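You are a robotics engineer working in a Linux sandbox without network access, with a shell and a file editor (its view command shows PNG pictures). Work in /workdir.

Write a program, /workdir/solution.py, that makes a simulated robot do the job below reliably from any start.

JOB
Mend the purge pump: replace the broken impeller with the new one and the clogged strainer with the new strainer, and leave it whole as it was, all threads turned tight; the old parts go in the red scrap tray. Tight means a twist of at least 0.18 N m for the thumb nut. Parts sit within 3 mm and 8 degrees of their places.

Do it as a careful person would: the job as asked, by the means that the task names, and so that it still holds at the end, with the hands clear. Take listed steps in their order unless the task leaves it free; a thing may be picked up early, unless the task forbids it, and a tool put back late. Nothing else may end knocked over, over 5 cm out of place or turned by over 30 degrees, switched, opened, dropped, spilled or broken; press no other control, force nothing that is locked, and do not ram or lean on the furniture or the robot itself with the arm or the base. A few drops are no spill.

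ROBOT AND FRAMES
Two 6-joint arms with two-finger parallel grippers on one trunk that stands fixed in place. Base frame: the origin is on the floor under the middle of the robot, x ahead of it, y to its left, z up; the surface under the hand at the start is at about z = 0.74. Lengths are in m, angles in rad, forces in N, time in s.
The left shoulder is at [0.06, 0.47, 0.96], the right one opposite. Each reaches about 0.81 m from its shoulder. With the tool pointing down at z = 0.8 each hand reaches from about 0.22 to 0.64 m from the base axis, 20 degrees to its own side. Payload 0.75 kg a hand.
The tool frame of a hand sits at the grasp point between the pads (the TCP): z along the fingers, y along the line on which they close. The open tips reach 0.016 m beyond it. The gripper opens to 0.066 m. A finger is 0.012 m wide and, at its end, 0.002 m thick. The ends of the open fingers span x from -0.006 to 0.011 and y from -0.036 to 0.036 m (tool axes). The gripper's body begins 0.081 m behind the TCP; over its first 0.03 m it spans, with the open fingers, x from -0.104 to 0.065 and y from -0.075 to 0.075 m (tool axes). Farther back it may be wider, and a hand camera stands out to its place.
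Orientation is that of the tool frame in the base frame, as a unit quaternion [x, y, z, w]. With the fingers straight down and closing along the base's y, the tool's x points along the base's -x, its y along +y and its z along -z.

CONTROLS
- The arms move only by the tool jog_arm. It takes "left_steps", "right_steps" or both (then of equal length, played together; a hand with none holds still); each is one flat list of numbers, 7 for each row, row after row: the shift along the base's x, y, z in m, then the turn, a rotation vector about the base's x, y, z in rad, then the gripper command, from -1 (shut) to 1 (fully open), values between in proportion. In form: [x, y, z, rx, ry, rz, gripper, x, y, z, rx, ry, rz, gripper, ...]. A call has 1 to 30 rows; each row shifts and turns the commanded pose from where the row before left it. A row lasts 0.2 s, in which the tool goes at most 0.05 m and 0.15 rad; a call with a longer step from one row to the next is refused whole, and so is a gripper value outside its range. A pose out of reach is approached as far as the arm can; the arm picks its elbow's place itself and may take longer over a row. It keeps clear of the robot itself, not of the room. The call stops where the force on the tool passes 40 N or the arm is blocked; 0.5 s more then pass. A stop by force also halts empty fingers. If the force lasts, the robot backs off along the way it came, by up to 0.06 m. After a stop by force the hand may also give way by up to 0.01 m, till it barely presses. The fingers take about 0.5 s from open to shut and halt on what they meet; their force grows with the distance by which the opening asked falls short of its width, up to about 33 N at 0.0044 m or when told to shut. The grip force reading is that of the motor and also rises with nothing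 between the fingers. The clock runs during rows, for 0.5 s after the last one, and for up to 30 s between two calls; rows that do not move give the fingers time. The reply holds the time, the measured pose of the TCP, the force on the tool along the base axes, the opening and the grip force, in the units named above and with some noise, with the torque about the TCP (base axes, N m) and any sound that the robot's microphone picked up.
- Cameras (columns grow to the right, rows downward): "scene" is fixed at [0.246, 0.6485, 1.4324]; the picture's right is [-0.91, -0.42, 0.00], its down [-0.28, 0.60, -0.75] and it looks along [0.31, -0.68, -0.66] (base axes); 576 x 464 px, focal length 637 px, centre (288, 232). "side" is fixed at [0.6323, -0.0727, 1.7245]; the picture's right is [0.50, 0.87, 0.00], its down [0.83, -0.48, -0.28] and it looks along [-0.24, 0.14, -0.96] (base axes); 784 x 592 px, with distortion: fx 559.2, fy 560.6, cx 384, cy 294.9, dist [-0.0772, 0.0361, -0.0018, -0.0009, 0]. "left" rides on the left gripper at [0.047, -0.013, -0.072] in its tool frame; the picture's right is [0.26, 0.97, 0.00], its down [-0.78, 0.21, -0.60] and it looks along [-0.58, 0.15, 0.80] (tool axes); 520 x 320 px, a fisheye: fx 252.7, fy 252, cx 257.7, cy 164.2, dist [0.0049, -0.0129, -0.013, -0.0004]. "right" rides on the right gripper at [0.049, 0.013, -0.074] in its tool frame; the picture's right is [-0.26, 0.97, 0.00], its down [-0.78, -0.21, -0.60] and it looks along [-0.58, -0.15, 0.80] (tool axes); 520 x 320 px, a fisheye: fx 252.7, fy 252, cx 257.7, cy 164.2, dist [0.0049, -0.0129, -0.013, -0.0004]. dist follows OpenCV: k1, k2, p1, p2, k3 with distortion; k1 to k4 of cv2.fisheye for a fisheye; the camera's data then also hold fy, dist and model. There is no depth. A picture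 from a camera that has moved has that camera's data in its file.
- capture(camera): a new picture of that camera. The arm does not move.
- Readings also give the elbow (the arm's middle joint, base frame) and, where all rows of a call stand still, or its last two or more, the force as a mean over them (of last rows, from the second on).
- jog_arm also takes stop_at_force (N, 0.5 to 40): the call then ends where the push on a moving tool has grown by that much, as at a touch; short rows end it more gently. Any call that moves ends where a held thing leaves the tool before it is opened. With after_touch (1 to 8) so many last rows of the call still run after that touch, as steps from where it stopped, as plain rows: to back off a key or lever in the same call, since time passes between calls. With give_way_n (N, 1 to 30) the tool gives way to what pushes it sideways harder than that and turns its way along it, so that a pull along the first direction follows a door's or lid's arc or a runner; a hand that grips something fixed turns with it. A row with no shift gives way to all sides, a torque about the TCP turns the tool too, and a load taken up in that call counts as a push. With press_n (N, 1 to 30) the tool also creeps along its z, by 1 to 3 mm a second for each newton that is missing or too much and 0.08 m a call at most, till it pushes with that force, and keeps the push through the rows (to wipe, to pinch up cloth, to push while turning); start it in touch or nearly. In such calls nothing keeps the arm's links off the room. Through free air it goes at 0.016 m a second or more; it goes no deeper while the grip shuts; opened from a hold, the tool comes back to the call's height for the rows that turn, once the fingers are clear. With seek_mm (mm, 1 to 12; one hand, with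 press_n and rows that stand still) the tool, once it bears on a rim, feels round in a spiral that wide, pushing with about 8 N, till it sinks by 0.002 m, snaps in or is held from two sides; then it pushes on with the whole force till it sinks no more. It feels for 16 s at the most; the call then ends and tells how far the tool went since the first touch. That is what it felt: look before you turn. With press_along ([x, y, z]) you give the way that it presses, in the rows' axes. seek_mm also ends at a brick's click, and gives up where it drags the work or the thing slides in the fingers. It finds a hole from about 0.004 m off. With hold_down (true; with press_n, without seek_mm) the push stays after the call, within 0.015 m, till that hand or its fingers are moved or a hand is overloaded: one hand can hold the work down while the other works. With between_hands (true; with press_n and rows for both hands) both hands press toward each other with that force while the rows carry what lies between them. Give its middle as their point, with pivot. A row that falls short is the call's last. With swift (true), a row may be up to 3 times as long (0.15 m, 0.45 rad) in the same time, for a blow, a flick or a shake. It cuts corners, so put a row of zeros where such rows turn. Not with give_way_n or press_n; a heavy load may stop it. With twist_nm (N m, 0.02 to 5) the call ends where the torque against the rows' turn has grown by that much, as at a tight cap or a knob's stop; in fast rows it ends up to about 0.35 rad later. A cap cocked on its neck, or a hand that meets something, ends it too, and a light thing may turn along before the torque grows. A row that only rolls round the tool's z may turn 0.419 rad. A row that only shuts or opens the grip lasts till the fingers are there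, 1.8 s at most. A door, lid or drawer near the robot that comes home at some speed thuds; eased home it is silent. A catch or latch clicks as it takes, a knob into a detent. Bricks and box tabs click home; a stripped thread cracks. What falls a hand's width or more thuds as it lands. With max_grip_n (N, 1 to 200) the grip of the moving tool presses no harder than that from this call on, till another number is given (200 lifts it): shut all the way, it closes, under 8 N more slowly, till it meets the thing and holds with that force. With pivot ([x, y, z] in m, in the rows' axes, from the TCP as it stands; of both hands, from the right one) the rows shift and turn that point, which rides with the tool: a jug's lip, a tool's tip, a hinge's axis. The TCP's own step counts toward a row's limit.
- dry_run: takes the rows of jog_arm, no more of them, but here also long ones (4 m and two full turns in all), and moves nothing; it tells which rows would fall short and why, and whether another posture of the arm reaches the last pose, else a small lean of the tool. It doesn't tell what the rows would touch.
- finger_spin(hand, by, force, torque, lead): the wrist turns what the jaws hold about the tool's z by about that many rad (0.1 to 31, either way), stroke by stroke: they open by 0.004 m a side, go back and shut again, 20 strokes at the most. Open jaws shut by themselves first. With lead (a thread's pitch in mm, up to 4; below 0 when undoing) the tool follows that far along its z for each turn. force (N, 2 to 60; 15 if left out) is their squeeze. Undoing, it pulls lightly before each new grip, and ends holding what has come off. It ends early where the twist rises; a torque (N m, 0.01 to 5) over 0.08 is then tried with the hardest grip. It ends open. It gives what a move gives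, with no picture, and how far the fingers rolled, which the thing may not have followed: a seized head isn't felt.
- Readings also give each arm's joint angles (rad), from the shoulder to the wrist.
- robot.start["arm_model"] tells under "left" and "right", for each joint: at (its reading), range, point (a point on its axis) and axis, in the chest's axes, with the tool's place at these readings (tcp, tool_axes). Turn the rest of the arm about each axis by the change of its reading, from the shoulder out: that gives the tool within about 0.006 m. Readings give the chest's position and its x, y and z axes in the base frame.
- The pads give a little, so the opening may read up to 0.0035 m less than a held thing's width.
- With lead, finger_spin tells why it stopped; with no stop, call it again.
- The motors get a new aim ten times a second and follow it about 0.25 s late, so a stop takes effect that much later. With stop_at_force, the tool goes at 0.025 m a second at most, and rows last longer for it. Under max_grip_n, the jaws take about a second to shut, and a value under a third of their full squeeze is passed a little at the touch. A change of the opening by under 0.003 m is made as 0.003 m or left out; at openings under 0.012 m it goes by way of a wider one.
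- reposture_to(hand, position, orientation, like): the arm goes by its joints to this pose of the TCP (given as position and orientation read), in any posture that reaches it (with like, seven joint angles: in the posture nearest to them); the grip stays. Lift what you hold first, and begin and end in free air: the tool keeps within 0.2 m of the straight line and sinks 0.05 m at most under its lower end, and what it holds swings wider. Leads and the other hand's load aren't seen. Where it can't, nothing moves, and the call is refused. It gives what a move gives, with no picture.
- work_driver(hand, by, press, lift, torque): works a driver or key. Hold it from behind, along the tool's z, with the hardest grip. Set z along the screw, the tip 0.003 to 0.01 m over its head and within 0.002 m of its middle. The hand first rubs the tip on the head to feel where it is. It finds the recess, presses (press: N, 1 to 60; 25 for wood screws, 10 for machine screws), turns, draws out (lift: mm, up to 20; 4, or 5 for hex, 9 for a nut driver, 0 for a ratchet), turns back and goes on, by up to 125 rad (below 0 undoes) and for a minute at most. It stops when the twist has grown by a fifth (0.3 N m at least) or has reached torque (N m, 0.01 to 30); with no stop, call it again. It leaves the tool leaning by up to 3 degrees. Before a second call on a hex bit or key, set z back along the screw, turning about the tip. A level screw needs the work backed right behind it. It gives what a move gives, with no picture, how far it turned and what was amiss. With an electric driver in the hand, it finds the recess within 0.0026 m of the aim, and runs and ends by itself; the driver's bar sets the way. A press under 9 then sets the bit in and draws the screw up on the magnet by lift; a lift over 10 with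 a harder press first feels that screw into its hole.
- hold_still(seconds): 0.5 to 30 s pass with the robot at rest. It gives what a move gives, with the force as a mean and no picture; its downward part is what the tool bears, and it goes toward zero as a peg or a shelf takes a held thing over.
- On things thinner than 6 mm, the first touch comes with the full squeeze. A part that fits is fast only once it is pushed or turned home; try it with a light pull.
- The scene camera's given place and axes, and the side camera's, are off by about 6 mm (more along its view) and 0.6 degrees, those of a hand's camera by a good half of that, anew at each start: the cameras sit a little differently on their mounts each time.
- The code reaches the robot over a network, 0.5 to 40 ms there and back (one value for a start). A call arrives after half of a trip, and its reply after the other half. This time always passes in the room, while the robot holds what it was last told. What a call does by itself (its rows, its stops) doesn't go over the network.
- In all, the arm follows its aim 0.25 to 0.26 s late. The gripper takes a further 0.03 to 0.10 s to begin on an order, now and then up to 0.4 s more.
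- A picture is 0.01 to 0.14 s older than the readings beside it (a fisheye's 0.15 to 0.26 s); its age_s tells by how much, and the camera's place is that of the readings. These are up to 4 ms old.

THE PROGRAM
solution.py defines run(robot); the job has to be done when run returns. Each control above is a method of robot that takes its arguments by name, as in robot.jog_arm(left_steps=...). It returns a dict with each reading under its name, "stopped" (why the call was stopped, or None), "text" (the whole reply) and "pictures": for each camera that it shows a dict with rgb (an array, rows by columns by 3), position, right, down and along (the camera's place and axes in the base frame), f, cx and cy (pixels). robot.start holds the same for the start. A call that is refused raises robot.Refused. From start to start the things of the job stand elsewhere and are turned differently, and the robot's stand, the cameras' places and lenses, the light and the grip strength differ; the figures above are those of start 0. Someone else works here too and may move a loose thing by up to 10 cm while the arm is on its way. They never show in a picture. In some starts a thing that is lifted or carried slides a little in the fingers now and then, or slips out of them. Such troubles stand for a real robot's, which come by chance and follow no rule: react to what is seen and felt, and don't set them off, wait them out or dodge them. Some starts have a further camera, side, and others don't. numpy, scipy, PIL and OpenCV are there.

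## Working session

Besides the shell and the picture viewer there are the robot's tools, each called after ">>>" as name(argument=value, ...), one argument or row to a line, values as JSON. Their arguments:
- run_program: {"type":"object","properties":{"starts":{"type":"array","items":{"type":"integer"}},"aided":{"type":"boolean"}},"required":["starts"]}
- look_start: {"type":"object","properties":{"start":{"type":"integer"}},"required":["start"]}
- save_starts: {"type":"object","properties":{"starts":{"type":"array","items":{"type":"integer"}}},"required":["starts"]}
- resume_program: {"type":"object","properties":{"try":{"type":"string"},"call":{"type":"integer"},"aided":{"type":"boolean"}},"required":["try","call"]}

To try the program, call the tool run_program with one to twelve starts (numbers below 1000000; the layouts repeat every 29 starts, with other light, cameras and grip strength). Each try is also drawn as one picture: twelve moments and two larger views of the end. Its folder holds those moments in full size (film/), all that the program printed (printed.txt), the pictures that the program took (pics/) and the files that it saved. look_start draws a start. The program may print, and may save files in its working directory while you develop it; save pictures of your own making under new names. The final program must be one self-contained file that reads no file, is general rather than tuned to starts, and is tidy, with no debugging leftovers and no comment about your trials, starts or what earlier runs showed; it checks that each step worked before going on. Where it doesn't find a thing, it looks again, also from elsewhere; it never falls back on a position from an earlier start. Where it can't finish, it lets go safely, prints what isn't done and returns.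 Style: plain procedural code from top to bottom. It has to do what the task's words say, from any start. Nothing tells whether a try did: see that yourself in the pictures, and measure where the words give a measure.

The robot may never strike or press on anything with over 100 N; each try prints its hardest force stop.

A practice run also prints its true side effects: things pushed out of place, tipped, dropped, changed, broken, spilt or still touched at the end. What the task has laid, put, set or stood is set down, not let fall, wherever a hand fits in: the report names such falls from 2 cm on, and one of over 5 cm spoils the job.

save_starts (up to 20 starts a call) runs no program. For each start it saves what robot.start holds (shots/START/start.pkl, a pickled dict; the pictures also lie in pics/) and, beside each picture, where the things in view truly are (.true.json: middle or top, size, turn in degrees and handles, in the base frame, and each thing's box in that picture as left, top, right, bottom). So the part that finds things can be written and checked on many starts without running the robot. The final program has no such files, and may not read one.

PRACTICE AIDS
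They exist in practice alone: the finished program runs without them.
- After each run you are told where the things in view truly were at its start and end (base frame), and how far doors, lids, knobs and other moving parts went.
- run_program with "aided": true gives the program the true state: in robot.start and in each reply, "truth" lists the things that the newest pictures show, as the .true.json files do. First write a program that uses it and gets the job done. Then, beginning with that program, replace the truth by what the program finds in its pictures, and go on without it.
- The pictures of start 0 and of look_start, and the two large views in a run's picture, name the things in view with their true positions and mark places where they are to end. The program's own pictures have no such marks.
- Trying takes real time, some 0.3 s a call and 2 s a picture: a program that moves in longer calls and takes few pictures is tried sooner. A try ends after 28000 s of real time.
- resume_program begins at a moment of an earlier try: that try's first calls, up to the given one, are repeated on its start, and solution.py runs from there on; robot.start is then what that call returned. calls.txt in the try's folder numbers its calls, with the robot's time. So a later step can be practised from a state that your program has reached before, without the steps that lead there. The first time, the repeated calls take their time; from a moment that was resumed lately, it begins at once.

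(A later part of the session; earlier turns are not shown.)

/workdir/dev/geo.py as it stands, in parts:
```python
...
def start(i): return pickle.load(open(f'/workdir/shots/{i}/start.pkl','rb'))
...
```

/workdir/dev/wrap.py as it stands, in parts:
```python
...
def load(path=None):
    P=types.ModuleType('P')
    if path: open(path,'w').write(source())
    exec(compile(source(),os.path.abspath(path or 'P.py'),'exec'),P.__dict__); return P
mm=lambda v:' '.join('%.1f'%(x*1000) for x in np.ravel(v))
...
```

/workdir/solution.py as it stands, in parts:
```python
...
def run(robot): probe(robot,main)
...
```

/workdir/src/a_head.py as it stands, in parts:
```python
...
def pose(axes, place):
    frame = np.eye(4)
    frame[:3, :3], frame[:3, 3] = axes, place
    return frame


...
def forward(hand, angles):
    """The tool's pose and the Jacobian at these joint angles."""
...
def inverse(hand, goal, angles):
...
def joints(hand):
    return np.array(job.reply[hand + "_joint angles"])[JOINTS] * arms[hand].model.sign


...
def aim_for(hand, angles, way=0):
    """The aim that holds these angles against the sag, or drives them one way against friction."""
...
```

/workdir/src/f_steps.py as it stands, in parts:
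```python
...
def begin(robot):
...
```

View /workdir/start0/pics/000_side.png

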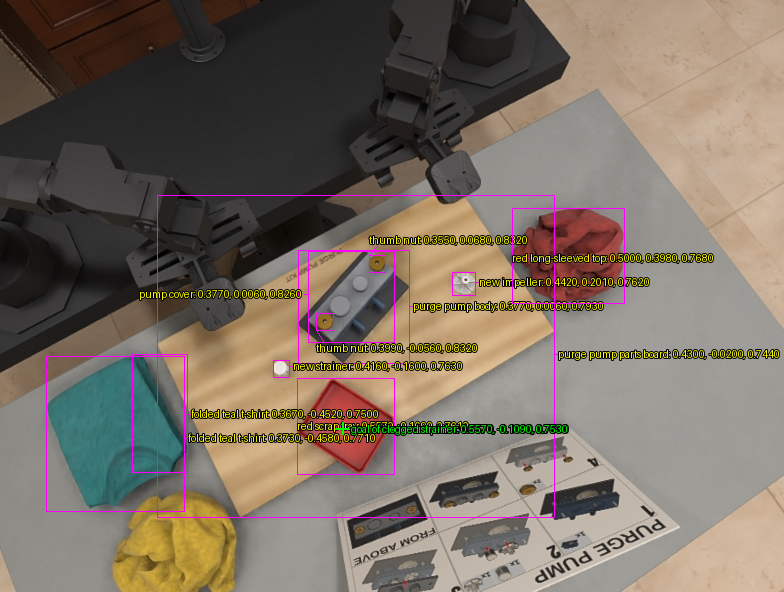

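```bash
cd /workdir; ls runs/014_start20; grep -n "MARK open" runs/014_start20/out.txt | cut -c1-300; sed -n '/MARK open/,$p' runs/014_start20/out.txt | cut -c1-200 | head -150
```

```text
P.py
calls.txt
film
film.png
log.pkl
out.txt
pics
printed.txt
solution.py
state_offleft.pkl
state_offright.pkl
state_open.pkl
state_ready.pkl
state_shifted.pkl
68:MARK open 236 t 382.4 | body 414 10 793 y-88 t0; new impel 488 248 762 y35 t0; new strai 413 167 763 y-5 t0; pump cove 491 -194 760 y-89 t0; thumb nut 523 210 758 y112 t0; thumb nut 433 -220 758 y91 t0; broken im 413 31 816 y-88 t0; clogged s 415 -19 817 y-88 t0; red scrap 582 -246 761 y-89 t0;
MARK open 236 t 382.4 | body 414 10 793 y-88 t0; new impel 488 248 762 y35 t0; new strai 413 167 763 y-5 t0; pump cove 491 -194 760 y-89 t0; thumb nut 523 210 758 y112 t0; thumb nut 433 -220 758 y91 t
   fit 238 find 0.79 d 1.1 -1.0 -1.3 | -1 -2 13 at 491.1 -224.0 747.7
   fit 240 find 0.80 d -1.4 0.5 -0.7 | -1 -1 2 at 489.7 -223.5 746.9
   fit 243 find 0.80 d 1.1 0.1 1.9 | -1 0 0 at 490.8 -223.4 748.8
   fit 246 see_held 0.79 d -0.3 0.1 -1.1 | 2 -3 1 at 488.6 -221.2 756.2
   fit 249 see_held 0.85 d 0.0 0.1 -0.1 | 1 3 0 at 451.7 -19.4 865.0
   fit 249 see_pump 0.78 d 1.5 -0.4 0.8 | -10 -3 -13 at 414.0 6.1 749.8
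   fit 251 see_held 0.84 d 0.0 -0.0 -0.0 | 0 -1 0 at 413.9 -20.0 842.7
   fit 251 see_pump 0.76 d 0.3 0.6 -0.6 | -2 -3 8 at 413.6 8.8 748.4
  256 hover foot -2.1 1.8 28.4 tilt -14.3 6.0 yaw 4 defl 0 -11 24 0 -17 -7 w 34.4 Fz -2.2 M 0.01
  257 press foot -0.6 2.8 21.1 tilt -32.0 15.5 yaw 6 defl 2 11 25 2 -12 -7 w 34.7 Fz 6.0 M 0.11
  258 press foot -1.0 2.3 20.8 tilt -35.4 24.4 yaw 8 defl 1 17 17 5 -5 -7 w 34.7 Fz 7.6 M 0.1
   fit 259 see_held 0.85 d -0.3 0.6 0.6 | 35 3 9 at 416.0 -18.4 836.0
   fit 259 see_pump 0.74 d -0.7 0.4 -0.8 | -2 0 8 at 412.3 9.1 748.2
  259 seen foot -1.2 2.6 21.7 tilt -0.4 23.9 yaw 13 defl 1 17 17 5 -5 -7 w 34.7 Fz 7.6 M 0.1
   fit 261 see_held 0.84 d 0.0 -0.0 -0.0 | 1 0 1 at 414.2 -18.2 844.7
   fit 261 see_pump 0.67 d 1.2 0.2 1.0 | 0 -1 -1 at 413.8 9.3 750.0
  266 hover foot -2.9 2.8 32.8 tilt -22.1 14.1 yaw 1 defl 0 -2 21 4 -15 -5 w 34.7 Fz -1.9 M -0.01
  267 press foot -2.4 2.5 22.8 tilt -38.0 25.7 yaw -2 defl 0 13 26 5 -6 0 w 34.7 Fz 7.3 M 0.03
  268 press foot -2.9 1.8 22.4 tilt -43.0 34.1 yaw -4 defl 0 13 26 1 -5 -2 w 34.7 Fz 5.7 M 0.07
   fit 269 see_held 0.85 d -0.1 0.4 0.4 | 21 0 2 at 416.4 -16.3 838.7
   fit 269 see_pump 0.74 d -0.5 0.3 -0.4 | -1 0 3 at 412.8 9.6 748.6
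  269 seen foot -2.9 2.7 24.1 tilt -20.0 33.0 yaw -4 defl 0 13 26 1 -5 -2 w 34.7 Fz 5.7 M 0.07
   fit 271 see_held 0.83 d -0.0 0.0 -0.0 | 1 0 0 at 415.6 -18.6 843.9
   fit 271 see_pump 0.73 d 0.4 -0.1 0.2 | -1 -1 0 at 413.4 9.4 749.2
  276 hover foot -4.6 4.0 36.3 tilt -11.4 -4.2 yaw 4 defl 0 -20 33 1 -19 -7 w 34.7 Fz -3.5 M -0.03
  277 press foot -4.0 2.2 23.7 tilt -35.4 12.9 yaw 1 defl -2 11 35 2 -10 0 w 34.7 Fz 5.6 M 0.06
  278 press foot -4.8 2.9 23.9 tilt -42.8 17.9 yaw -2 defl 0 6 45 -5 -12 -3 w 34.7 Fz 6.1 M 0.08
   fit 279 see_held 0.85 d -0.2 0.4 0.4 | 21 5 2 at 417.0 -14.2 839.6
   fit 279 see_pump 0.75 d -0.5 0.9 0.1 | 0 -1 2 at 412.7 10.5 749.1
  279 seen foot -4.2 3.5 24.4 tilt -22.3 23.3 yaw -1 defl 0 6 45 -5 -12 -3 w 34.7 Fz 6.1 M 0.08
   fit 281 see_held 0.84 d 0.0 -0.0 -0.0 | 1 0 0 at 414.9 -18.3 844.6
   fit 281 see_pump 0.76 d -0.1 -0.4 0.0 | -1 -1 1 at 412.8 9.7 749.0
  286 hover foot -1.7 1.4 25.2 tilt -12.2 9.8 yaw -1 defl 0 -20 31 1 -19 -7 w 34.7 Fz -3.1 M -0.01
  287 press foot -3.1 3.1 23.2 tilt -18.0 11.0 yaw -1 defl 0 9 37 -1 -13 -4 w 35.0 Fz 8.0 M 0.04
  288 press foot -3.9 3.1 23.6 tilt -26.3 16.4 yaw 0 defl -1 9 38 4 -10 -7 w 35.0 Fz 6.2 M 0.1
   fit 289 see_held 0.86 d -0.0 0.1 0.1 | 5 0 2 at 416.7 -15.1 838.7
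   fit 289 see_pump 0.77 d 0.1 -0.2 -0.5 | -1 -2 2 at 412.9 9.7 748.5
  289 seen foot -3.9 3.0 24.2 tilt -20.8 17.4 yaw 1 defl -1 9 38 4 -10 -7 w 35.0 Fz 6.2 M 0.1
   fit 291 see_held 0.84 d -0.0 -0.0 -0.0 | 0 1 0 at 416.0 -17.2 847.7
   fit 291 see_pump 0.78 d -0.3 -0.7 -1.2 | -2 -1 -1 at 412.5 9.2 747.8
  296 hover foot -1.9 1.3 30.5 tilt -24.0 9.9 yaw 0 defl 0 -13 35 0 -21 -5 w 35.0 Fz 1.3 M -0.05
  297 press foot -4.5 3.2 23.4 tilt -27.5 12.3 yaw 0 defl 0 9 38 1 -14 -2 w 35.0 Fz 6.0 M 0.1
  298 press foot -5.1 3.1 24.5 tilt -31.2 17.4 yaw -12 defl 0 12 37 2 -6 6 w 35.0 Fz 6.0 M 0.02
   fit 299 see_held 0.85 d -0.1 0.4 0.5 | 25 1 5 at 416.3 -14.1 838.9
   fit 299 see_pump 0.77 d 1.0 0.4 0.7 | 1 -2 0 at 413.5 9.9 749.7
  299 seen foot -4.9 2.0 23.3 tilt -9.0 17.9 yaw -8 defl 0 12 37 2 -6 6 w 35.0 Fz 6.0 M 0.02
   fit 301 see_held 0.82 d -0.0 -0.0 -0.0 | 1 1 0 at 416.0 -16.5 847.9
   fit 301 see_pump 0.78 d 0.5 -0.4 0.7 | -2 -2 -1 at 413.5 9.4 749.7
  306 hover foot -0.6 0.6 35.0 tilt -6.1 4.6 yaw -7 defl 0 -24 34 0 -26 -9 w 35.0 Fz -2.6 M -0.04
  307 press foot -2.0 2.2 23.3 tilt -19.5 11.7 yaw 8 defl 0 11 34 2 -17 -18 w 35.3 Fz 8.7 M 0.14
  308 press foot -1.2 3.1 22.9 tilt -29.2 18.6 yaw 6 defl 2 7 39 5 -14 -7 w 35.3 Fz 6.5 M 0.15
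   fit 309 see_held 0.82 d -0.1 0.2 0.2 | 10 1 7 at 417.5 -17.8 838.7
   fit 309 see_pump 0.78 d 0.4 -0.1 -0.2 | 0 -2 0 at 413.7 9.7 748.8
  309 seen foot -1.3 2.9 24.0 tilt -21.5 20.0 yaw 12 defl 2 7 39 5 -14 -7 w 35.3 Fz 6.5 M 0.15
   fit 311 see_held 0.81 d 0.0 -0.0 -0.0 | 0 0 0 at 415.2 -18.5 847.6
   fit 311 see_pump 0.77 d -0.4 -0.2 -0.7 | -2 0 0 at 413.0 9.5 748.3
  316 hover foot -4.7 4.3 32.5 tilt -19.0 16.7 yaw 9 defl 0 -19 52 0 -31 -13 w 35.3 Fz -2.5 M 0.02
  317 press foot -3.9 3.5 23.1 tilt -37.0 30.2 yaw 2 defl 0 1 54 1 -16 -2 w 35.3 Fz 9.3 M -0.03
  318 press foot -3.3 4.2 22.7 tilt -45.9 28.6 yaw -2 defl -1 9 35 7 -2 0 w 35.6 Fz 11.6 M -0.1
   fit 319 see_held 0.79 d 0.1 0.6 -0.7 | 50 2 9 at 418.3 -15.3 836.5
   fit 319 see_pump 0.76 d 0.2 -0.3 -0.5 | -2 -1 0 at 413.4 9.3 748.5
  319 seen foot -4.0 3.9 21.9 tilt 4.1 29.4 yaw 7 defl -1 9 35 7 -2 0 w 35.6 Fz 11.6 M -0.1
   fit 321 see_held 0.78 d -0.0 -0.1 -0.1 | 1 2 0 at 415.5 -18.8 838.1
   fit 321 see_pump 0.50 d -3.0 1.2 -1.2 | 2 0 5 at 410.2 10.7 747.8
  326 hover foot -4.5 1.9 34.2 tilt -15.0 9.5 yaw -11 defl 0 -33 88 2 -39 -4 w 34.7 Fz 1.6 M -0.04
  327 press foot -5.5 1.8 25.6 tilt -27.8 15.1 yaw -18 defl -2 -24 113 4 -44 -7 w 35.3 Fz 8.6 M 0.04
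  ! 328 None ['right hand out of reach, approached as far as the arm can: row 1 (row 1: joint 2 at its end (1 is at the shoulder); short by 0.005 m and 0.0 rad)']
  328 press foot -5.7 2.2 25.6 tilt -28.5 14.4 yaw -17 defl 0 19 30 -5 8 -6 w 35.3 Fz 7.4 M 0.08
   fit 329 see_held 0.77 d -2.1 0.2 -1.0 | 13 185 -96 at 411.3 -12.6 838.5
   fit 329 see_pump 0.73 d 2.1 0.8 0.3 | -1 -3 -2 at 413.5 10.7 749.3
  329 seen foot -5.8 -2.9 23.1 tilt 4.7 201.4 yaw -108 defl 0 19 30 -5 8 -6 w 35.3 Fz 7.4 M 0.08
   fit 331 see_held 0.81 d -0.2 -0.0 -0.0 | 0 7 -1 at 411.0 -14.5 844.4
   fit 331 see_pump 0.78 d 0.7 -0.6 -0.3 | -3 -3 -1 at 413.2 9.9 748.7
  ! 332 None ["right hand out of reach, approached as far as the arm can: row 9 (row 9: the arm would meet the robot's body; short by 0.037 m and 0.017 rad)"]
  ! 333 None ['right hand out of reach, approached as far as the arm can: row 10 (row 10: joint 2 at its end (1 is at the shoulder); short by 0.034 m and 0.035 rad)']
  ! 334 None ["right hand out of reach, approached as far as the arm can: row 9 (row 9: the arm would meet the robot's body; short by 0.01 m and 0.017 rad)"]
  ! 335 None ['heard: thud, thud, thud, thud']
  ! 336 None ['right hand out of reach, approached as far as the arm can: row 5 (row 5: the arm is stretched; short by 0.027 m and 0.122 rad)']
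  336 hover foot -276.7 -36.9 398.2 tilt 854.8 145.3 yaw 146 defl -35 -6408 488 -27686 -5578 -41904 w 33.3 Fz 3.9 M 0.22
  ! 337 stopped in row 1 (right hand): the force on the tool passed its limit at 40 N (the readings are from after the stop); the commanded pose is now the measured one ['stopped in row 1 (right hand)
^^
  File "/workdir/runs/014_start20/P.py", line 924, in fit_in
    creep(hand, over(max(min(before, part.entry) - 0.006, rest - 0.004)), press=True)
    ~~~~~^^^^^^^^^^^^^^^^^^^^^^^^^^^^^^^^^^^^^^^^^^^^^^^^^^^^^^^^^^^^^^^^^^^^^^^^^^^^
  File "/workdir/runs/014_start20/P.py", line 281, in creep
    follow(hand, path, press)
    ~~~~~~^^^^^^^^^^^^^^^^^^^
  File "/workdir/runs/014_start20/P.py", line 242, in follow
    send(hand, aims + aims[-1:] + ([] if press else [aim_for(hand, path[-1])]))
    ~~~~^^^^^^^^^^^^^^^^^^^^^^^^^^^^^^^^^^^^^^^^^^^^^^^^^^^^^^^^^^^^^^^^^^^^^^^
  File "/workdir/runs/014_start20/P.py", line 222, in send
    raise Trouble(f"the {hand} arm stopped: {job.reply['stopped']}")
P.Trouble: the right arm stopped: stopped in row 1 (right hand): the force on the tool passed its limit at 40 N (the readings are from after the stop); the commanded pose is now the measured one

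real 1310 cpu 20
```

```bash
cd /workdir; cat > dev/aimlog.py <<'E'
import sys; sys.path.insert(0,'/workdir/dev')
from wrap import *
import geo
def series(run):
    P=load(); st=int(run.split('start')[-1]); S=geo.start(st)
    P.begin(types.SimpleNamespace(start=S)); log=pickle.load(open(f'/workdir/runs/{run}/log.pkl','rb'))[0]
    C={h:P.forward(h,P.arms[h].aim)[0] for h in P.HANDS}; out=[]
    for n,name,kw,r in log:
        if name!='jog_arm': continue
        h='left' if 'left_steps' in kw else 'right'; rows=np.reshape(kw[h+'_steps'],(-1,7)); P.job.reply=r
        for w in rows: C[h]=P.pose(P.rot(w[3:6])@C[h][:3,:3],C[h][:3,3]+w[:3])
        q=P.joints(h)
        if r['stopped']: C[h]=P.forward(h,q)[0]
        a=P.inverse(h,C[h],q); e=P.gap(C[h],P.forward(h,P.aim_for(h,q))[0])
        out.append((n,h,len(rows),q,a-P.aim_for(h,q),e,r))
    return P,out
if __name__=='__main__':
    P,o=series(sys.argv[1])
    for n,h,k,q,d,e,r in o:
        if h==sys.argv[2]: print(n,k,'bend %.2f'%(q[2]-.196),'roll %.2f'%q[5],'defl',*np.round(d*1000).astype(int),'| e',mm(e[:3]),'w',mm(r[h+'_width']),r['stopped'] or '')
E
python3 dev/aimlog.py 014_start20 right | head -150
```

```text
2 14 bend 2.00 roll -0.23 defl -4 0 4 3 -1 5 | e -0.7 -0.5 -1.0 w 66.1 
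11 14 bend 1.14 roll -0.85 defl -2 1 0 1 -3 3 | e 0.9 -0.2 -0.3 w 66.1 
12 1 bend 1.14 roll -0.85 defl -2 1 0 1 -3 3 | e 0.9 -0.2 -0.3 w 66.1 
14 1 bend 1.13 roll -0.85 defl -2 1 2 1 1 1 | e 0.0 -1.2 -1.0 w 19.9 
16 6 bend 0.44 roll -0.89 defl 0 -8 18 1 -11 -1 | e -0.4 -0.6 -1.1 w 65.8 
18 19 bend 2.00 roll -0.25 defl -10 7 -3 1 1 10 | e 1.3 -1.9 -0.8 w 65.8 
36 5 bend 2.00 roll -0.25 defl -6 5 -1 1 1 8 | e 0.5 -1.1 -0.9 w 65.8 
119 18 bend 0.77 roll -0.17 defl 0 -14 16 1 -11 -3 | e -1.0 -0.6 2.6 w 65.8 
121 3 bend 0.82 roll -0.17 defl -2 -4 14 1 -7 3 | e -0.7 -2.0 -2.4 w 33.6 
123 3 bend 0.82 roll -0.18 defl 0 -1 0 2 -1 1 | e -0.1 0.4 0.5 w 33.6 
124 7 bend 0.82 roll -0.18 defl 0 -5 7 1 -7 0 | e -0.1 0.1 0.7 w 33.6 
126 3 bend 0.87 roll -0.17 defl -2 -6 9 3 -5 -1 | e -0.2 -1.1 0.4 w 33.6 
127 7 bend 0.87 roll 1.62 defl 0 -6 9 3 -5 9 | e -1.0 -0.3 0.4 w 24.6 
128 1 bend 0.87 roll 1.63 defl 0 -6 11 1 -5 2 | e -1.1 -1.0 -0.2 w 34.7 
129 11 bend 0.86 roll 1.62 defl 0 -6 13 1 -8 12 | e -1.0 -1.0 -0.8 w 24.9 
130 1 bend 0.86 roll 1.63 defl 0 -6 13 1 -8 2 | e -1.0 -1.0 -0.8 w 33.9 
131 11 bend 0.87 roll 1.62 defl 0 -5 11 1 -5 9 | e -1.2 -1.1 -0.8 w 24.4 
132 1 bend 0.87 roll 1.63 defl 0 -5 11 1 -5 -2 | e -1.2 -1.1 -0.8 w 34.2 
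133 6 bend 0.87 roll -0.17 defl 0 -5 11 1 -6 -2 | e -1.0 -0.9 -0.8 w 34.2 
135 7 bend 0.87 roll 1.61 defl 0 -5 11 1 -6 12 | e -1.0 -0.9 -0.8 w 24.9 
136 1 bend 0.87 roll 1.62 defl 0 -5 11 1 -5 4 | e -1.2 -1.1 -0.8 w 33.9 
137 11 bend 0.86 roll 1.62 defl 0 -5 13 1 -8 5 | e -1.1 -1.0 -1.4 w 24.4 
138 1 bend 0.86 roll 1.62 defl 0 -5 13 1 -6 4 | e -1.4 -1.3 -1.4 w 34.2 
139 11 bend 0.86 roll 1.61 defl 0 -5 15 1 -10 11 | e -1.2 -1.2 -2.0 w 24.9 
140 1 bend 0.86 roll 1.62 defl 0 -5 15 1 -8 2 | e -1.5 -1.5 -2.0 w 33.9 
141 11 bend 0.86 roll 1.61 defl -2 -5 13 -1 -10 11 | e 0.3 -1.7 -1.4 w 24.6 
142 1 bend 0.86 roll 1.63 defl -2 -3 13 -1 -5 -2 | e -0.5 -2.6 -2.5 w 33.6 
143 6 bend 0.87 roll -0.18 defl -2 -3 11 1 -5 0 | e -0.4 -1.9 -1.9 w 33.6 
145 3 bend 0.86 roll -0.18 defl 0 0 11 4 -7 4 | e -1.6 -0.7 -3.2 w 33.6 
146 3 bend 0.85 roll -0.18 defl 0 -5 8 3 -6 3 | e -0.7 0.0 0.3 w 33.6 
147 7 bend 0.85 roll 1.62 defl 2 -5 10 3 -8 8 | e -1.6 0.6 -0.3 w 24.4 
148 1 bend 0.85 roll 1.62 defl 2 -5 10 3 -8 5 | e -1.6 0.6 -0.3 w 34.4 
149 11 bend 0.85 roll 1.62 defl 0 -3 10 3 -10 10 | e -0.6 0.1 -1.3 w 24.9 
150 1 bend 0.84 roll 1.62 defl 0 -3 12 3 -10 3 | e -1.0 -0.3 -1.9 w 33.9 
151 11 bend 0.85 roll 1.62 defl -2 -3 10 1 -10 8 | e 0.5 -0.9 -1.4 w 24.4 
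152 1 bend 0.84 roll 1.63 defl -2 -3 12 1 -10 -2 | e 0.2 -1.3 -2.0 w 34.4 
153 11 bend 0.84 roll 1.62 defl 0 -3 12 3 -10 7 | e -1.0 -0.3 -1.9 w 24.9 
154 1 bend 0.84 roll 1.63 defl 0 -3 12 3 -8 -2 | e -1.2 -0.6 -2.0 w 33.9 
155 6 bend 0.85 roll -0.17 defl 0 -3 10 1 -8 -3 | e -0.6 -0.5 -1.4 w 33.9 
157 3 bend 0.84 roll -0.17 defl 0 0 2 0 3 0 | e -0.7 -0.9 -0.6 w 33.9 
158 3 bend 0.84 roll -0.17 defl 0 1 2 1 0 0 | e -0.5 -0.3 -1.1 w 33.9 
159 3 bend 0.83 roll -0.17 defl 0 -4 13 0 -11 0 | e -0.6 -0.7 -1.8 w 33.9 
160 3 bend 0.82 roll -0.17 defl 0 0 6 2 -6 0 | e -0.5 0.0 -1.7 w 33.9 
161 7 bend 0.82 roll 1.61 defl 0 0 7 2 -6 8 | e -0.7 -0.2 -2.0 w 24.4 
162 1 bend 0.82 roll 1.62 defl 0 0 7 2 0 -4 | e -1.5 -1.1 -2.0 w 34.4 
163 11 bend 0.82 roll 1.61 defl -2 0 11 0 -9 7 | e 0.2 -1.5 -3.2 w 24.9 
164 1 bend 0.82 roll 1.63 defl 0 0 11 0 -9 -6 | e -0.7 -0.8 -3.2 w 33.9 
165 11 bend 0.82 roll 1.62 defl -2 0 11 0 -9 6 | e 0.2 -1.5 -3.2 w 24.9 
166 1 bend 0.82 roll 1.63 defl -2 0 11 0 -4 -5 | e -0.5 -2.2 -3.2 w 33.9 
167 11 bend 0.82 roll 1.61 defl -2 0 11 0 -9 6 | e 0.2 -1.5 -3.2 w 24.4 
168 1 bend 0.82 roll 1.62 defl 0 0 11 0 -6 -3 | e -1.1 -1.2 -3.2 w 34.2 
169 6 bend 0.82 roll -0.17 defl 0 0 11 0 -7 -5 | e -0.9 -1.1 -3.2 w 34.2 
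171 3 bend 0.81 roll -0.17 defl 0 -5 10 0 -11 0 | e -0.0 -0.0 -0.2 w 34.2 
172 3 bend 0.85 roll -0.16 defl 0 -11 17 1 -6 -6 | e -1.8 -1.7 0.7 w 34.2 
173 3 bend 0.85 roll -0.17 defl 0 0 5 0 -3 -3 | e -0.4 -0.5 -1.5 w 34.2 
174 3 bend 0.84 roll -0.17 defl 0 -2 9 0 -7 0 | e -0.5 -0.6 -1.6 w 34.2 
175 7 bend 0.84 roll 1.62 defl -2 -2 9 2 -10 3 | e 0.4 -0.6 -1.5 w 24.9 
176 1 bend 0.84 roll 1.63 defl -2 -2 9 2 -10 -1 | e 0.4 -0.6 -1.5 w 33.9 
177 11 bend 0.84 roll 1.62 defl -4 -2 9 0 -10 4 | e 1.5 -1.6 -1.6 w 24.4 
178 1 bend 0.83 roll 1.62 defl 0 -2 12 0 -10 -1 | e -0.7 -0.8 -2.5 w 34.4 
179 11 bend 0.83 roll 1.62 defl -4 -2 12 0 -16 8 | e 1.8 -1.3 -2.4 w 24.9 
180 1 bend 0.83 roll 1.63 defl 0 -2 12 0 -12 -6 | e -0.4 -0.5 -2.4 w 33.9 
181 11 bend 0.83 roll 1.62 defl -4 -1 12 -2 -16 5 | e 2.0 -1.6 -3.0 w 24.9 
182 1 bend 0.83 roll 1.63 defl -2 -1 12 2 -9 -6 | e -0.3 -1.4 -3.0 w 33.9 
183 6 bend 0.83 roll -0.17 defl -2 -1 14 2 -10 -10 | e -0.5 -1.7 -3.6 w 33.9 
185 3 bend 0.82 roll -0.16 defl 0 -8 14 0 -15 -4 | e 0.0 0.0 0.3 w 33.9 
186 7 bend 0.82 roll 1.62 defl 0 -8 12 2 -12 5 | e -0.3 0.2 0.9 w 24.4 
187 1 bend 0.82 roll 1.63 defl 0 -8 14 2 -12 -2 | e -0.7 -0.2 0.3 w 34.4 
188 11 bend 0.82 roll 1.62 defl -2 -6 14 3 -12 4 | e -0.1 -0.9 -0.8 w 24.9 
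189 1 bend 0.81 roll 1.62 defl -2 -6 17 3 -13 2 | e -0.5 -1.3 -1.7 w 33.9 
190 11 bend 0.82 roll 1.62 defl -4 -6 16 0 -15 9 | e 1.2 -2.0 -1.4 w 24.9 
191 1 bend 0.82 roll 1.63 defl -2 -6 16 0 -15 -3 | e 0.4 -1.2 -1.4 w 33.9 
192 11 bend 0.82 roll 1.62 defl 0 -4 10 0 -6 1 | e -0.7 -0.8 -0.8 w 24.4 
193 1 bend 0.82 roll 1.63 defl 0 -4 10 0 -6 -1 | e -0.7 -0.8 -0.8 w 34.2 
194 6 bend 0.82 roll -0.17 defl 0 -4 10 2 -8 -6 | e -0.7 -0.3 -0.7 w 34.2 
196 3 bend 0.81 roll -0.17 defl 0 0 13 3 -9 2 | e -1.5 -0.8 -3.8 w 34.2 
197 3 bend 0.81 roll -0.16 defl 0 -2 3 0 -4 -6 | e 0.1 0.1 -0.1 w 34.2 
198 1 bend 0.80 roll -0.16 defl 0 -1 5 0 -4 -6 | e -0.3 -0.3 -0.7 w 24.9 
199 9 bend 0.79 roll -0.15 defl 0 -10 9 2 -2 -4 | e -1.1 -0.6 2.5 w 24.9 
201 4 bend 0.73 roll -0.15 defl 2 -3 1 0 -2 -1 | e -0.6 0.9 1.2 w 24.9 
202 12 bend 1.44 roll -0.07 defl -4 0 4 2 -3 -4 | e 0.0 -1.7 -1.1 w 24.9 
204 5 bend 1.45 roll -0.07 defl -5 -1 1 3 -1 2 | e 1.2 -1.2 0.4 w 24.9 
205 4 bend 1.45 roll -0.07 defl 0 16 0 -1 -4 0 | e -1.5 -1.3 -7.2 w 24.9 
206 1 bend 1.45 roll -0.07 defl 0 0 1 0 -2 0 | e 0.0 0.0 -0.2 w 24.9 
207 1 bend 1.45 roll -0.07 defl 0 0 1 -2 -2 -2 | e 0.2 -0.3 -0.2 w 33.9 
208 5 bend 1.44 roll -0.07 defl -2 -1 -3 1 0 -3 | e 1.5 0.0 1.4 w 33.9 
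209 7 bend 1.34 roll -0.07 defl -3 1 -4 2 2 2 | e 1.4 -0.3 0.9 w 33.9 
210 11 bend 0.75 roll -0.98 defl -4 -14 22 -1 -9 -5 | e 0.6 -3.6 1.0 w 66.1 
212 3 bend 0.81 roll -0.99 defl -1 -9 15 1 -5 -5 | e -1.3 -1.8 0.5 w 45.9 
214 3 bend 0.80 roll -0.99 defl 0 0 9 5 -4 -3 | e -1.8 -0.7 -3.0 w 45.9 
215 3 bend 0.79 roll -0.99 defl 0 -5 7 1 -11 -3 | e 0.3 0.7 1.1 w 45.9 
216 7 bend 0.77 roll -0.98 defl 0 -8 21 -1 -16 -7 | e -0.9 -1.3 -1.6 w 45.9 
218 3 bend 0.84 roll -1.00 defl 0 -11 16 0 -7 -4 | e -1.1 -1.6 1.2 w 45.9 
219 3 bend 0.84 roll -1.00 defl 0 0 3 2 0 0 | e -0.7 -0.4 -1.0 w 45.9 
220 3 bend 0.82 roll -1.00 defl 0 0 16 1 -15 -6 | e -1.2 -0.9 -4.8 w 45.9 
221 3 bend 0.82 roll -1.00 defl 0 -2 3 -1 -6 -4 | e 0.5 0.4 0.3 w 45.9 
222 3 bend 0.81 roll -1.00 defl 0 0 12 -2 -6 -2 | e -1.0 -1.8 -3.9 w 45.9 
223 1 bend 0.81 roll -1.00 defl 2 0 12 3 -6 -2 | e -2.6 -0.7 -4.0 w 34.4 
224 14 bend 0.79 roll -0.99 defl 0 -16 14 2 -9 -5 | e -0.7 -0.3 4.7 w 34.4 
226 4 bend 0.72 roll -0.98 defl 0 -18 20 0 -12 -7 | e -0.7 -1.0 4.5 w 34.4 
227 14 bend 1.37 roll -0.68 defl -4 2 3 6 -4 5 | e 0.1 -1.0 -1.6 w 34.4 
229 5 bend 1.38 roll -0.68 defl -3 -3 6 0 -8 -6 | e 0.7 -1.3 0.4 w 34.4 
230 4 bend 1.38 roll -0.68 defl 0 16 3 -1 -11 5 | e -1.4 -0.7 -8.3 w 34.4 
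231 1 bend 1.38 roll -0.68 defl 0 0 2 0 -6 -1 | e 0.3 0.3 -0.4 w 34.4 
232 1 bend 1.38 roll -0.68 defl 0 0 2 0 -6 0 | e 0.3 0.3 -0.4 w 46.5 
233 5 bend 1.36 roll -0.67 defl 0 -6 3 2 -1 0 | e -0.1 0.4 2.3 w 46.5 
234 7 bend 1.26 roll -0.63 defl -6 -9 6 7 -1 3 | e -0.2 -2.2 2.3 w 46.5 
235 15 bend 2.00 roll -0.26 defl -16 0 4 7 5 12 | e -1.3 -2.8 -1.3 w 46.5 
237 17 bend 1.38 roll -0.65 defl -1 -2 12 1 -2 -2 | e -2.7 -2.2 -2.4 w 46.5 
239 4 bend 1.39 roll -0.66 defl -4 -4 9 2 -4 -4 | e -0.7 -2.7 -0.4 w 46.5 
241 3 bend 1.39 roll -0.66 defl 0 -4 2 4 -4 -3 | e 0.3 0.8 1.7 w 46.5 
242 7 bend 1.38 roll -0.67 defl -2 -1 11 5 -13 4 | e -1.3 -0.9 -2.4 w 46.5 
244 1 bend 1.38 roll -0.67 defl -4 -1 11 7 -13 7 | e -0.9 -1.6 -2.4 w 34.4 
245 6 bend 1.37 roll -0.68 defl -5 -10 7 4 -9 5 | e 1.6 -1.1 3.5 w 34.4 
247 8 bend 1.26 roll -0.62 defl -2 -10 9 1 -3 2 | e -0.8 -1.5 2.5 w 34.4 
248 11 bend 0.41 roll -0.89 defl -6 -25 51 4 -32 -5 | e 0.8 -3.2 -1.3 w 34.4 
250 7 bend 0.71 roll -1.00 defl -4 -16 18 6 -11 1 | e 0.3 -1.5 3.7 w 34.4 
252 3 bend 0.70 roll -0.99 defl 0 2 13 6 -7 0 | e -2.0 -0.8 -5.4 w 34.4 
253 3 bend 0.68 roll -0.98 defl -1 -16 22 1 -14 -5 | e -0.6 -1.1 2.4 w 34.4 
254 3 bend 0.72 roll -0.99 defl -1 -20 21 -1 -7 -2 | e -0.8 -2.2 5.0 w 34.4 
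255 3 bend 0.71 roll -0.99 defl 0 1 16 -2 -11 0 | e -0.7 -1.4 -5.4 w 34.4 
256 3 bend 0.68 roll -0.98 defl 0 -11 24 0 -17 -7 | e -0.9 -1.1 -0.8 w 34.4 
257 5 bend 0.66 roll -0.97 defl 2 11 25 2 -12 -7 | e -4.0 -2.6 -13.9 w 34.7 
258 3 bend 0.64 roll -0.96 defl 1 17 17 5 -5 -7 | e -3.8 -2.7 -15.1 w 34.7 
260 4 bend 0.62 roll -0.96 defl -1 -11 26 3 -16 0 | e -1.2 -1.5 -1.8 w 34.7 
262 3 bend 0.65 roll -0.99 defl 0 -21 32 -3 -17 -7 | e -1.1 -2.1 2.6 w 34.7 
263 3 bend 0.62 roll -0.99 defl 0 -11 26 1 -16 -7 | e -1.3 -1.5 -1.4 w 34.7 
264 3 bend 0.60 roll -0.98 defl 0 -13 23 4 -16 -4 | e -1.3 -0.3 0.6 w 34.7 
265 3 bend 0.58 roll -0.98 defl 0 -9 18 3 -14 -7 | e -0.8 -0.1 -0.1 w 34.7 
266 3 bend 0.56 roll -0.98 defl 0 -2 21 4 -15 -5 | e -1.5 -0.7 -5.4 w 34.7 
267 6 bend 0.53 roll -0.98 defl 0 13 26 5 -6 0 | e -4.0 -4.0 -15.8 w 34.7 
268 3 bend 0.51 roll -0.98 defl 0 13 26 1 -5 -2 | e -3.4 -4.5 -15.5 w 34.7 
270 4 bend 0.49 roll -0.97 defl 1 -8 17 4 -4 -5 | e -2.3 -1.0 -0.6 w 34.7 
272 3 bend 0.64 roll -1.00 defl -3 -20 22 0 -8 -2 | e 0.3 -2.8 5.0 w 34.7 
273 3 bend 0.63 roll -1.00 defl 0 -16 12 4 -6 -7 | e -0.9 -0.0 5.3 w 34.7 
274 3 bend 0.60 roll -1.00 defl 0 -3 21 3 -14 -2 | e -1.5 -1.0 -4.8 w 34.7 
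275 3 bend 0.57 roll -0.99 defl 0 -22 35 1 -23 -8 | e -1.1 -1.0 2.2 w 34.7 
276 3 bend 0.54 roll -0.98 defl 0 -20 33 1 -19 -7 | e -1.3 -1.4 1.6 w 34.7 
277 7 bend 0.50 roll -0.98 defl -2 11 35 2 -10 0 | e -3.0 -5.7 -16.8 w 34.7 
278 4 bend 0.46 roll -0.98 defl 0 6 45 -5 -12 -3 | e -3.5 -6.8 -17.1 w 34.7 
280 4 bend 0.44 roll -0.98 defl 0 -7 16 4 -6 -2 | e -1.5 -0.7 -0.8 w 34.7 
282 3 bend 0.62 roll -1.00 defl 0 -21 21 4 -8 -3 | e -1.5 -0.8 5.8 w 34.7 
283 3 bend 0.60 roll -1.00 defl 0 -17 14 1 -5 -4 | e -0.7 -0.7 5.7 w 34.7 
284 3 bend 0.59 roll -1.00 defl 0 0 10 2 -4 0 | e -1.1 -0.9 -3.2 w 34.7 
285 3 bend 0.58 roll -0.99 defl 0 0 16 4 -9 -9 | e -1.6 -1.0 -5.0 w 34.7 
286 3 bend 0.55 roll -0.99 defl 0 -20 31 1 -19 -7 | e -1.0 -1.1 2.2 w 34.7 
287 4 bend 0.51 roll -0.99 defl 0 9 37 -1 -13 -4 | e -3.3 -5.2 -16.2 w 35.0 
288 4 bend 0.47 roll -0.98 defl -1 9 38 4 -10 -7 | e -4.0 -5.6 -16.8 w 35.0 
290 4 bend 0.44 roll -0.98 defl 0 -10 35 1 -16 -5 | e -1.9 -2.5 -4.6 w 35.0 
292 3 bend 0.60 roll -1.01 defl -2 -23 33 3 -14 -4 | e -1.3 -2.6 3.1 w 35.0 
```

```bash
cd /workdir; python3 - <<'E'
import sys; sys.path.insert(0,'dev')
import geo,numpy as np
S=geo.start(0); print(S['arm_model']['right']['range'], S['arm_model']['left']['range'])
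E
for s in 20 27 1 6 3 10; do echo == $s; grep -E "goal|drag|MARK (ready|shifted)" runs/014_start$s/out.txt | cut -c1-170; done; python3 - <<'E'
import pickle
for s in (20,):
    log=pickle.load(open(f'/workdir/runs/014_start{s}/log.pkl','rb'))[0]
    for n,name,kw,r in log:
        if 22<n<36: print(n,r['left_position'],r['left_wrist_force'],r['left_ft_torque'],r['left_width'])
E
cat runs/014_start20/printed.txt | head -20
```

```text
[[-3.05433, 3.05433], [-1.81514, 1.22173], [0.0, 0.0], [0.03491, 3.10669], [-3.05433, 3.05433], [-1.8326, 2.19911], [-3.05433, 3.05433]] [[-3.05433, 3.05433], [-1.81514, 1.22173], [0.0, 0.0], [0.03491, 3.10669], [-3.05433, 3.05433], [-1.8326, 2.19911], [-3.05433, 3.05433]]
== 20
goal -40.0 -50.0 0.0 0.0 0.0 0.0
MARK ready 18 t 28.8 | body 461 65 793 y-89 t0; new impel 518 291 762 y34 t0; new strai 441 212 763 y-7 t0; pump cove 461 65 826 y-89 t0; thumb nut 459 131 832 y-89 t0; t
  26 drag  defl 50 -9 -11 11 -3 -13 w 25.8 Fz -4.6 M 0.18 [-19. -24.  -0. -22.  -9. -59.]
  27 drag  defl 54 -12 -5 12 -3 -29 w 25.8 Fz -4.8 M 0.26 [ -8.  -4.  -0. -18.  -9. -31.]
  28 drag  defl 32 -12 -6 9 -5 -16 w 26.0 Fz -12.2 M 0.06 [  8.   7.   0. -21. -11.  27.]
  29 drag  defl 17 -11 -4 4 -7 -6 w 25.8 Fz -3.1 M 0.11 [  9.   7.  -1. -19. -12.  28.]
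  30 drag  defl 2 -10 -7 3 -10 -2 w 26.0 Fz -1.0 M 0.01 [ 10.   6.  -1. -22. -15.  25.]
MARK shifted 36 t 60.9 | body 412 8 793 y-88 t0; new impel 486 247 762 y35 t0; new strai 411 166 763 y-5 t0; pump cove 412 8 826 y-88 t0; thumb nut 409 74 832 y-88 t0; th
== 27
goal -45.0 75.0 0.0 0.0 0.0 0.0
MARK ready 18 t 28.8 | body 451 -107 793 y-90 t0; new impel 553 118 762 y-127 t0; new strai 391 154 763 y29 t0; pump cove 451 -107 826 y-90 t0; thumb nut 451 -41 832 y-90
  28 drag  defl 55 -8 1 18 -8 -3 w 34.2 Fz -2.1 M 0.04 [-23.  24.   0.  23.   3.  46.]
  29 drag  defl 54 -9 2 18 -3 26 w 34.2 Fz -5.7 M -0.2 [-6.  2.  0. 16.  5. 36.]
  30 drag  defl 63 -9 6 21 -7 47 w 34.2 Fz -3.9 M -0.38 [-6.  3. -1. 16.  5. 35.]
  31 drag  defl 71 -8 4 19 -8 43 w 34.2 Fz 0.1 M -0.42 [-4.  4. -1. 16.  3. 12.]
MARK shifted 37 t 63.5 | body 406 -28 793 y-93 t0; new impel 514 197 762 y-127 t0; new strai 352 234 763 y29 t0; pump cove 406 -28 826 y-93 t0; thumb nut 409 38 832 y-93 
== 1
goal -50.0 -60.0 0.0 0.0 0.0 0.0
MARK ready 18 t 29.7 | body 417 65 793 y-51 t0; new impel 467 254 762 y-109 t0; new strai 413 226 763 y-175 t0; pump cove 417 65 826 y-51 t0; thumb nut 375 116 832 y-51 t
  28 drag  defl 53 -1 -12 20 -2 -7 w 26.2 Fz -3.3 M 0.05 [-24. -22.   0. -22.   6. -54.]
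  29 drag  defl 52 -3 -9 14 0 -23 w 26.2 Fz -2.1 M 0.22 [ -5.  -1.   0. -15.   3. -27.]
MARK shifted 35 t 57.9 | body 371 7 793 y-50 t0; new impel 423 198 762 y-109 t0; new strai 369 170 763 y-175 t0; pump cove 371 7 826 y-50 t0; thumb nut 329 58 832 y-50 t0
== 6
goal -30.0 45.0 0.0 0.0 0.0 0.0
MARK ready 18 t 29.5 | body 447 -56 793 y-99 t0; new impel 492 152 762 y-133 t0; new strai 330 142 763 y34 t0; pump cove 447 -56 826 y-99 t0; thumb nut 457 9 832 y-99 t0;
  26 drag  defl 44 -14 -6 12 -7 -1 w 34.3 Fz -1.8 M 0.02 [-17.  20.   1.  28.  -8.  39.]
  27 drag  defl 58 -16 1 16 -9 20 w 34.3 Fz -0.7 M -0.13 [-12.   8.  -0.  26.  -6.  41.]
  28 drag  defl 44 -13 -5 18 -4 40 w 34.3 Fz -4.9 M -0.27 [ 3. -3. -0. 22. -5. 13.]
MARK shifted 34 t 58.9 | body 412 -9 793 y-100 t0; new impel 462 203 762 y-132 t0; new strai 300 191 763 y35 t0; pump cove 412 -9 826 y-100 t0; thumb nut 423 56 832 y-100
== 3
goal 0.0 0.0 0.0 0.0 0.0 0.0
MARK ready 18 t 29.6 | body 388 5 793 y-72 t0; new impel 521 227 762 y-70 t0; new strai 373 224 763 y51 t0; pump cove 388 5 826 y-72 t0; thumb nut 368 68 832 y-72 t0; thu
== 10
goal 0.0 0.0 0.0 0.0 0.0 0.0
MARK ready 18 t 29.0 | body 420 0 793 y-83 t0; new impel 512 153 762 y-34 t0; new strai 369 147 763 y112 t0; pump cove 420 0 826 y-83 t0; thumb nut 412 66 832 y-83 t0; th
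23 [0.4598, 0.0867, 0.8446] [-3.3, 2.4, -1.7] [-0.09, -0.19, -0.01] 0.0375
25 [0.4601, 0.0865, 0.8451] [-1.9, 2.5, 0.7] [-0.19, 0.06, 0.05] 0.0258
26 [0.4399, 0.0595, 0.8457] [3.8, 4.2, -4.6] [0.21, 0.15, 0.18] 0.0258
27 [0.4275, 0.0403, 0.8459] [2.2, 7.5, -4.8] [-0.36, 0.07, 0.26] 0.0258
28 [0.4115, 0.0283, 0.8463] [-2.1, 6.1, -12.2] [-0.01, -0.22, 0.06] 0.026
29 [0.4112, 0.0286, 0.8463] [0.5, 1.6, -3.1] [0.29, 0.09, 0.11] 0.0258
30 [0.4106, 0.0297, 0.8459] [-3.2, 3.9, -1.0] [-0.07, 0.06, 0.01] 0.026
31 [0.4112, 0.0282, 0.8472] [0.9, 0.0, -2.1] [0.19, 0.06, -0.02] 0.0381
32 [0.4119, 0.0274, 0.8845] [4.1, -3.5, -0.7] [0.1, 0.15, -0.02] 0.0381
34 [0.4117, 0.0269, 0.8962] [-0.2, 0.4, -2.3] [-0.06, 0.05, 0.01] 0.0381
35 [0.2789, 0.4194, 0.9959] [-0.1, 0.0, -1.9] [0.0, -0.11, -0.03] 0.0381
```

```bash
cd /workdir; python3 - <<'E'
import pickle,numpy as np,glob
log=pickle.load(open(f'/workdir/runs/014_start3/log.pkl','rb'))[0]
for n,name,kw,r in log[-4:]:
    print(n,r['time'],r['right_position'],r['right_width'],r['stopped']); 
print(np.round(np.reshape(kw['right_steps'],(-1,7)),3)); print(r['text'])
E
tail -5 runs/014_start3/out.txt | cut -c1-250; cat runs/014_start3/printed.txt | head; grep -h "  ! " runs/*/out.txt | cut -c1-220 | sed 's/[0-9]\+/N/g' | sort | uniq -c | sort -rn | head -20; grep -h "see_held" runs/*/out.txt | awk '{m=0; for(i=6;i<=8;i++){v=$i<0?-$i:$i; if(v>m)m=v}; r=0; for(i=10;i<=12;i++){v=$i<0?-$i:$i; if(v>r)r=v}; if(m>2.5||r>60)print}' | head -20
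```

```text
227 361.2 [0.3024, -0.1964, 0.7789] 0.0464 None
229 362.2 [0.3024, -0.1963, 0.7789] 0.0346 None
230 363.9 [0.3021, -0.196, 0.7905] 0.0346 None
232 365.9 [0.3014, -0.1962, 0.86] 0.0 stopped in row 4 (right hand): the held thing left the tool; the commanded pose is now the measured one
[[ 0.001  0.003  0.023  0.012 -0.006  0.004 -1.   ]
 [-0.    -0.     0.018  0.001  0.001  0.    -1.   ]
 [-0.    -0.     0.018  0.001  0.001  0.001 -1.   ]
 [-0.    -0.     0.018  0.001  0.001  0.002 -1.   ]
 [-0.    -0.     0.018  0.001  0.     0.002 -1.   ]
 [-0.    -0.     0.018  0.001  0.     0.003 -1.   ]
 [ 0.     0.     0.     0.     0.    -0.    -1.   ]
 [-0.001 -0.002 -0.006 -0.012  0.008 -0.    -1.   ]]
time: 365.9
left_position: [0.2761, 0.4111, 0.9982]
left_orientation: [-0.036, 0.999, -0.036, -0.006]
left_wrist_force: [-0.7, 0.1, 0.7]
left_ft_torque: [0.01, 0.05, 0.03]
left_width: 0.0338
left_gripper_force: 0.0
left_joint angles: [0.201, -0.431, 0.0, 2.203, 0.075, 1.367, 0.257]
left_elbow: [-0.01, 0.484, 1.2572]
right_position: [0.3014, -0.1962, 0.86]
right_orientation: [-0.002, 0.999, 0.011, 0.035]
right_wrist_force: [0.7, 1.5, 1.0]
right_ft_torque: [-0.17, 0.13, 0.0]
right_width: 0.0
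right_gripper_force: 26.0
right_joint angles: [0.869, 0.19, 0.0, 2.04, -0.051, 0.848, 0.897]
right_elbow: [0.1343, -0.382, 1.2431]
right joints allow a turn about the tool's z of: [2.094, -3.84]
chest position: [0.0001, -0.0001, 0.9599]
chest axes: [[1.0, 0.0, 0.0], [0.0, 1.0, 0.0], [0.0, 0.0, 1.0]]
stopped in row 4 (right hand): the held thing left the tool; the commanded pose is now the measured one
  File "/workdir/runs/014_start3/P.py", line 222, in send
    raise Trouble(f"the {hand} arm stopped: {job.reply['stopped']}")
P.Trouble: the right arm stopped: stopped in row 4 (right hand): the held thing left the tool; the commanded pose is now the measured one

real 875 cpu 13
      4   ! N stopped in row N (right hand): the held thing left the tool; the commanded pose is now the measured one ['stopped in row N (right hand): the held thing left the tool; the commanded pose is now the measured one']
      2   ! N None ['right hand out of reach, approached as far as the arm can: row N (row N: joint N at its end (N is at the shoulder); short by N.N m and N.N rad)']
      2   ! N None ["right hand out of reach, approached as far as the arm can: row N (row N: the arm would meet the robot's body; short by N.N m and N.N rad)"]
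      1   ! N stopped in row N (right hand): the force on the tool passed its limit at N N (the readings are from after the stop); the commanded pose is now the measured one ['stopped in row N (right hand): the force on the t
      1   ! N None ['right hand out of reach, approached as far as the arm can: row N (row N: the arm is stretched; short by N.N m and N.N rad)']
      1   ! N None ['heard: thud, thud, thud, thud']
   fit 428 see_held 0.49 d 1.6 0.3 -2.6 | 19 -15 15 at 361.7 191.4 784.9
   fit 329 see_held 0.77 d -2.1 0.2 -1.0 | 13 185 -96 at 411.3 -12.6 838.5
```

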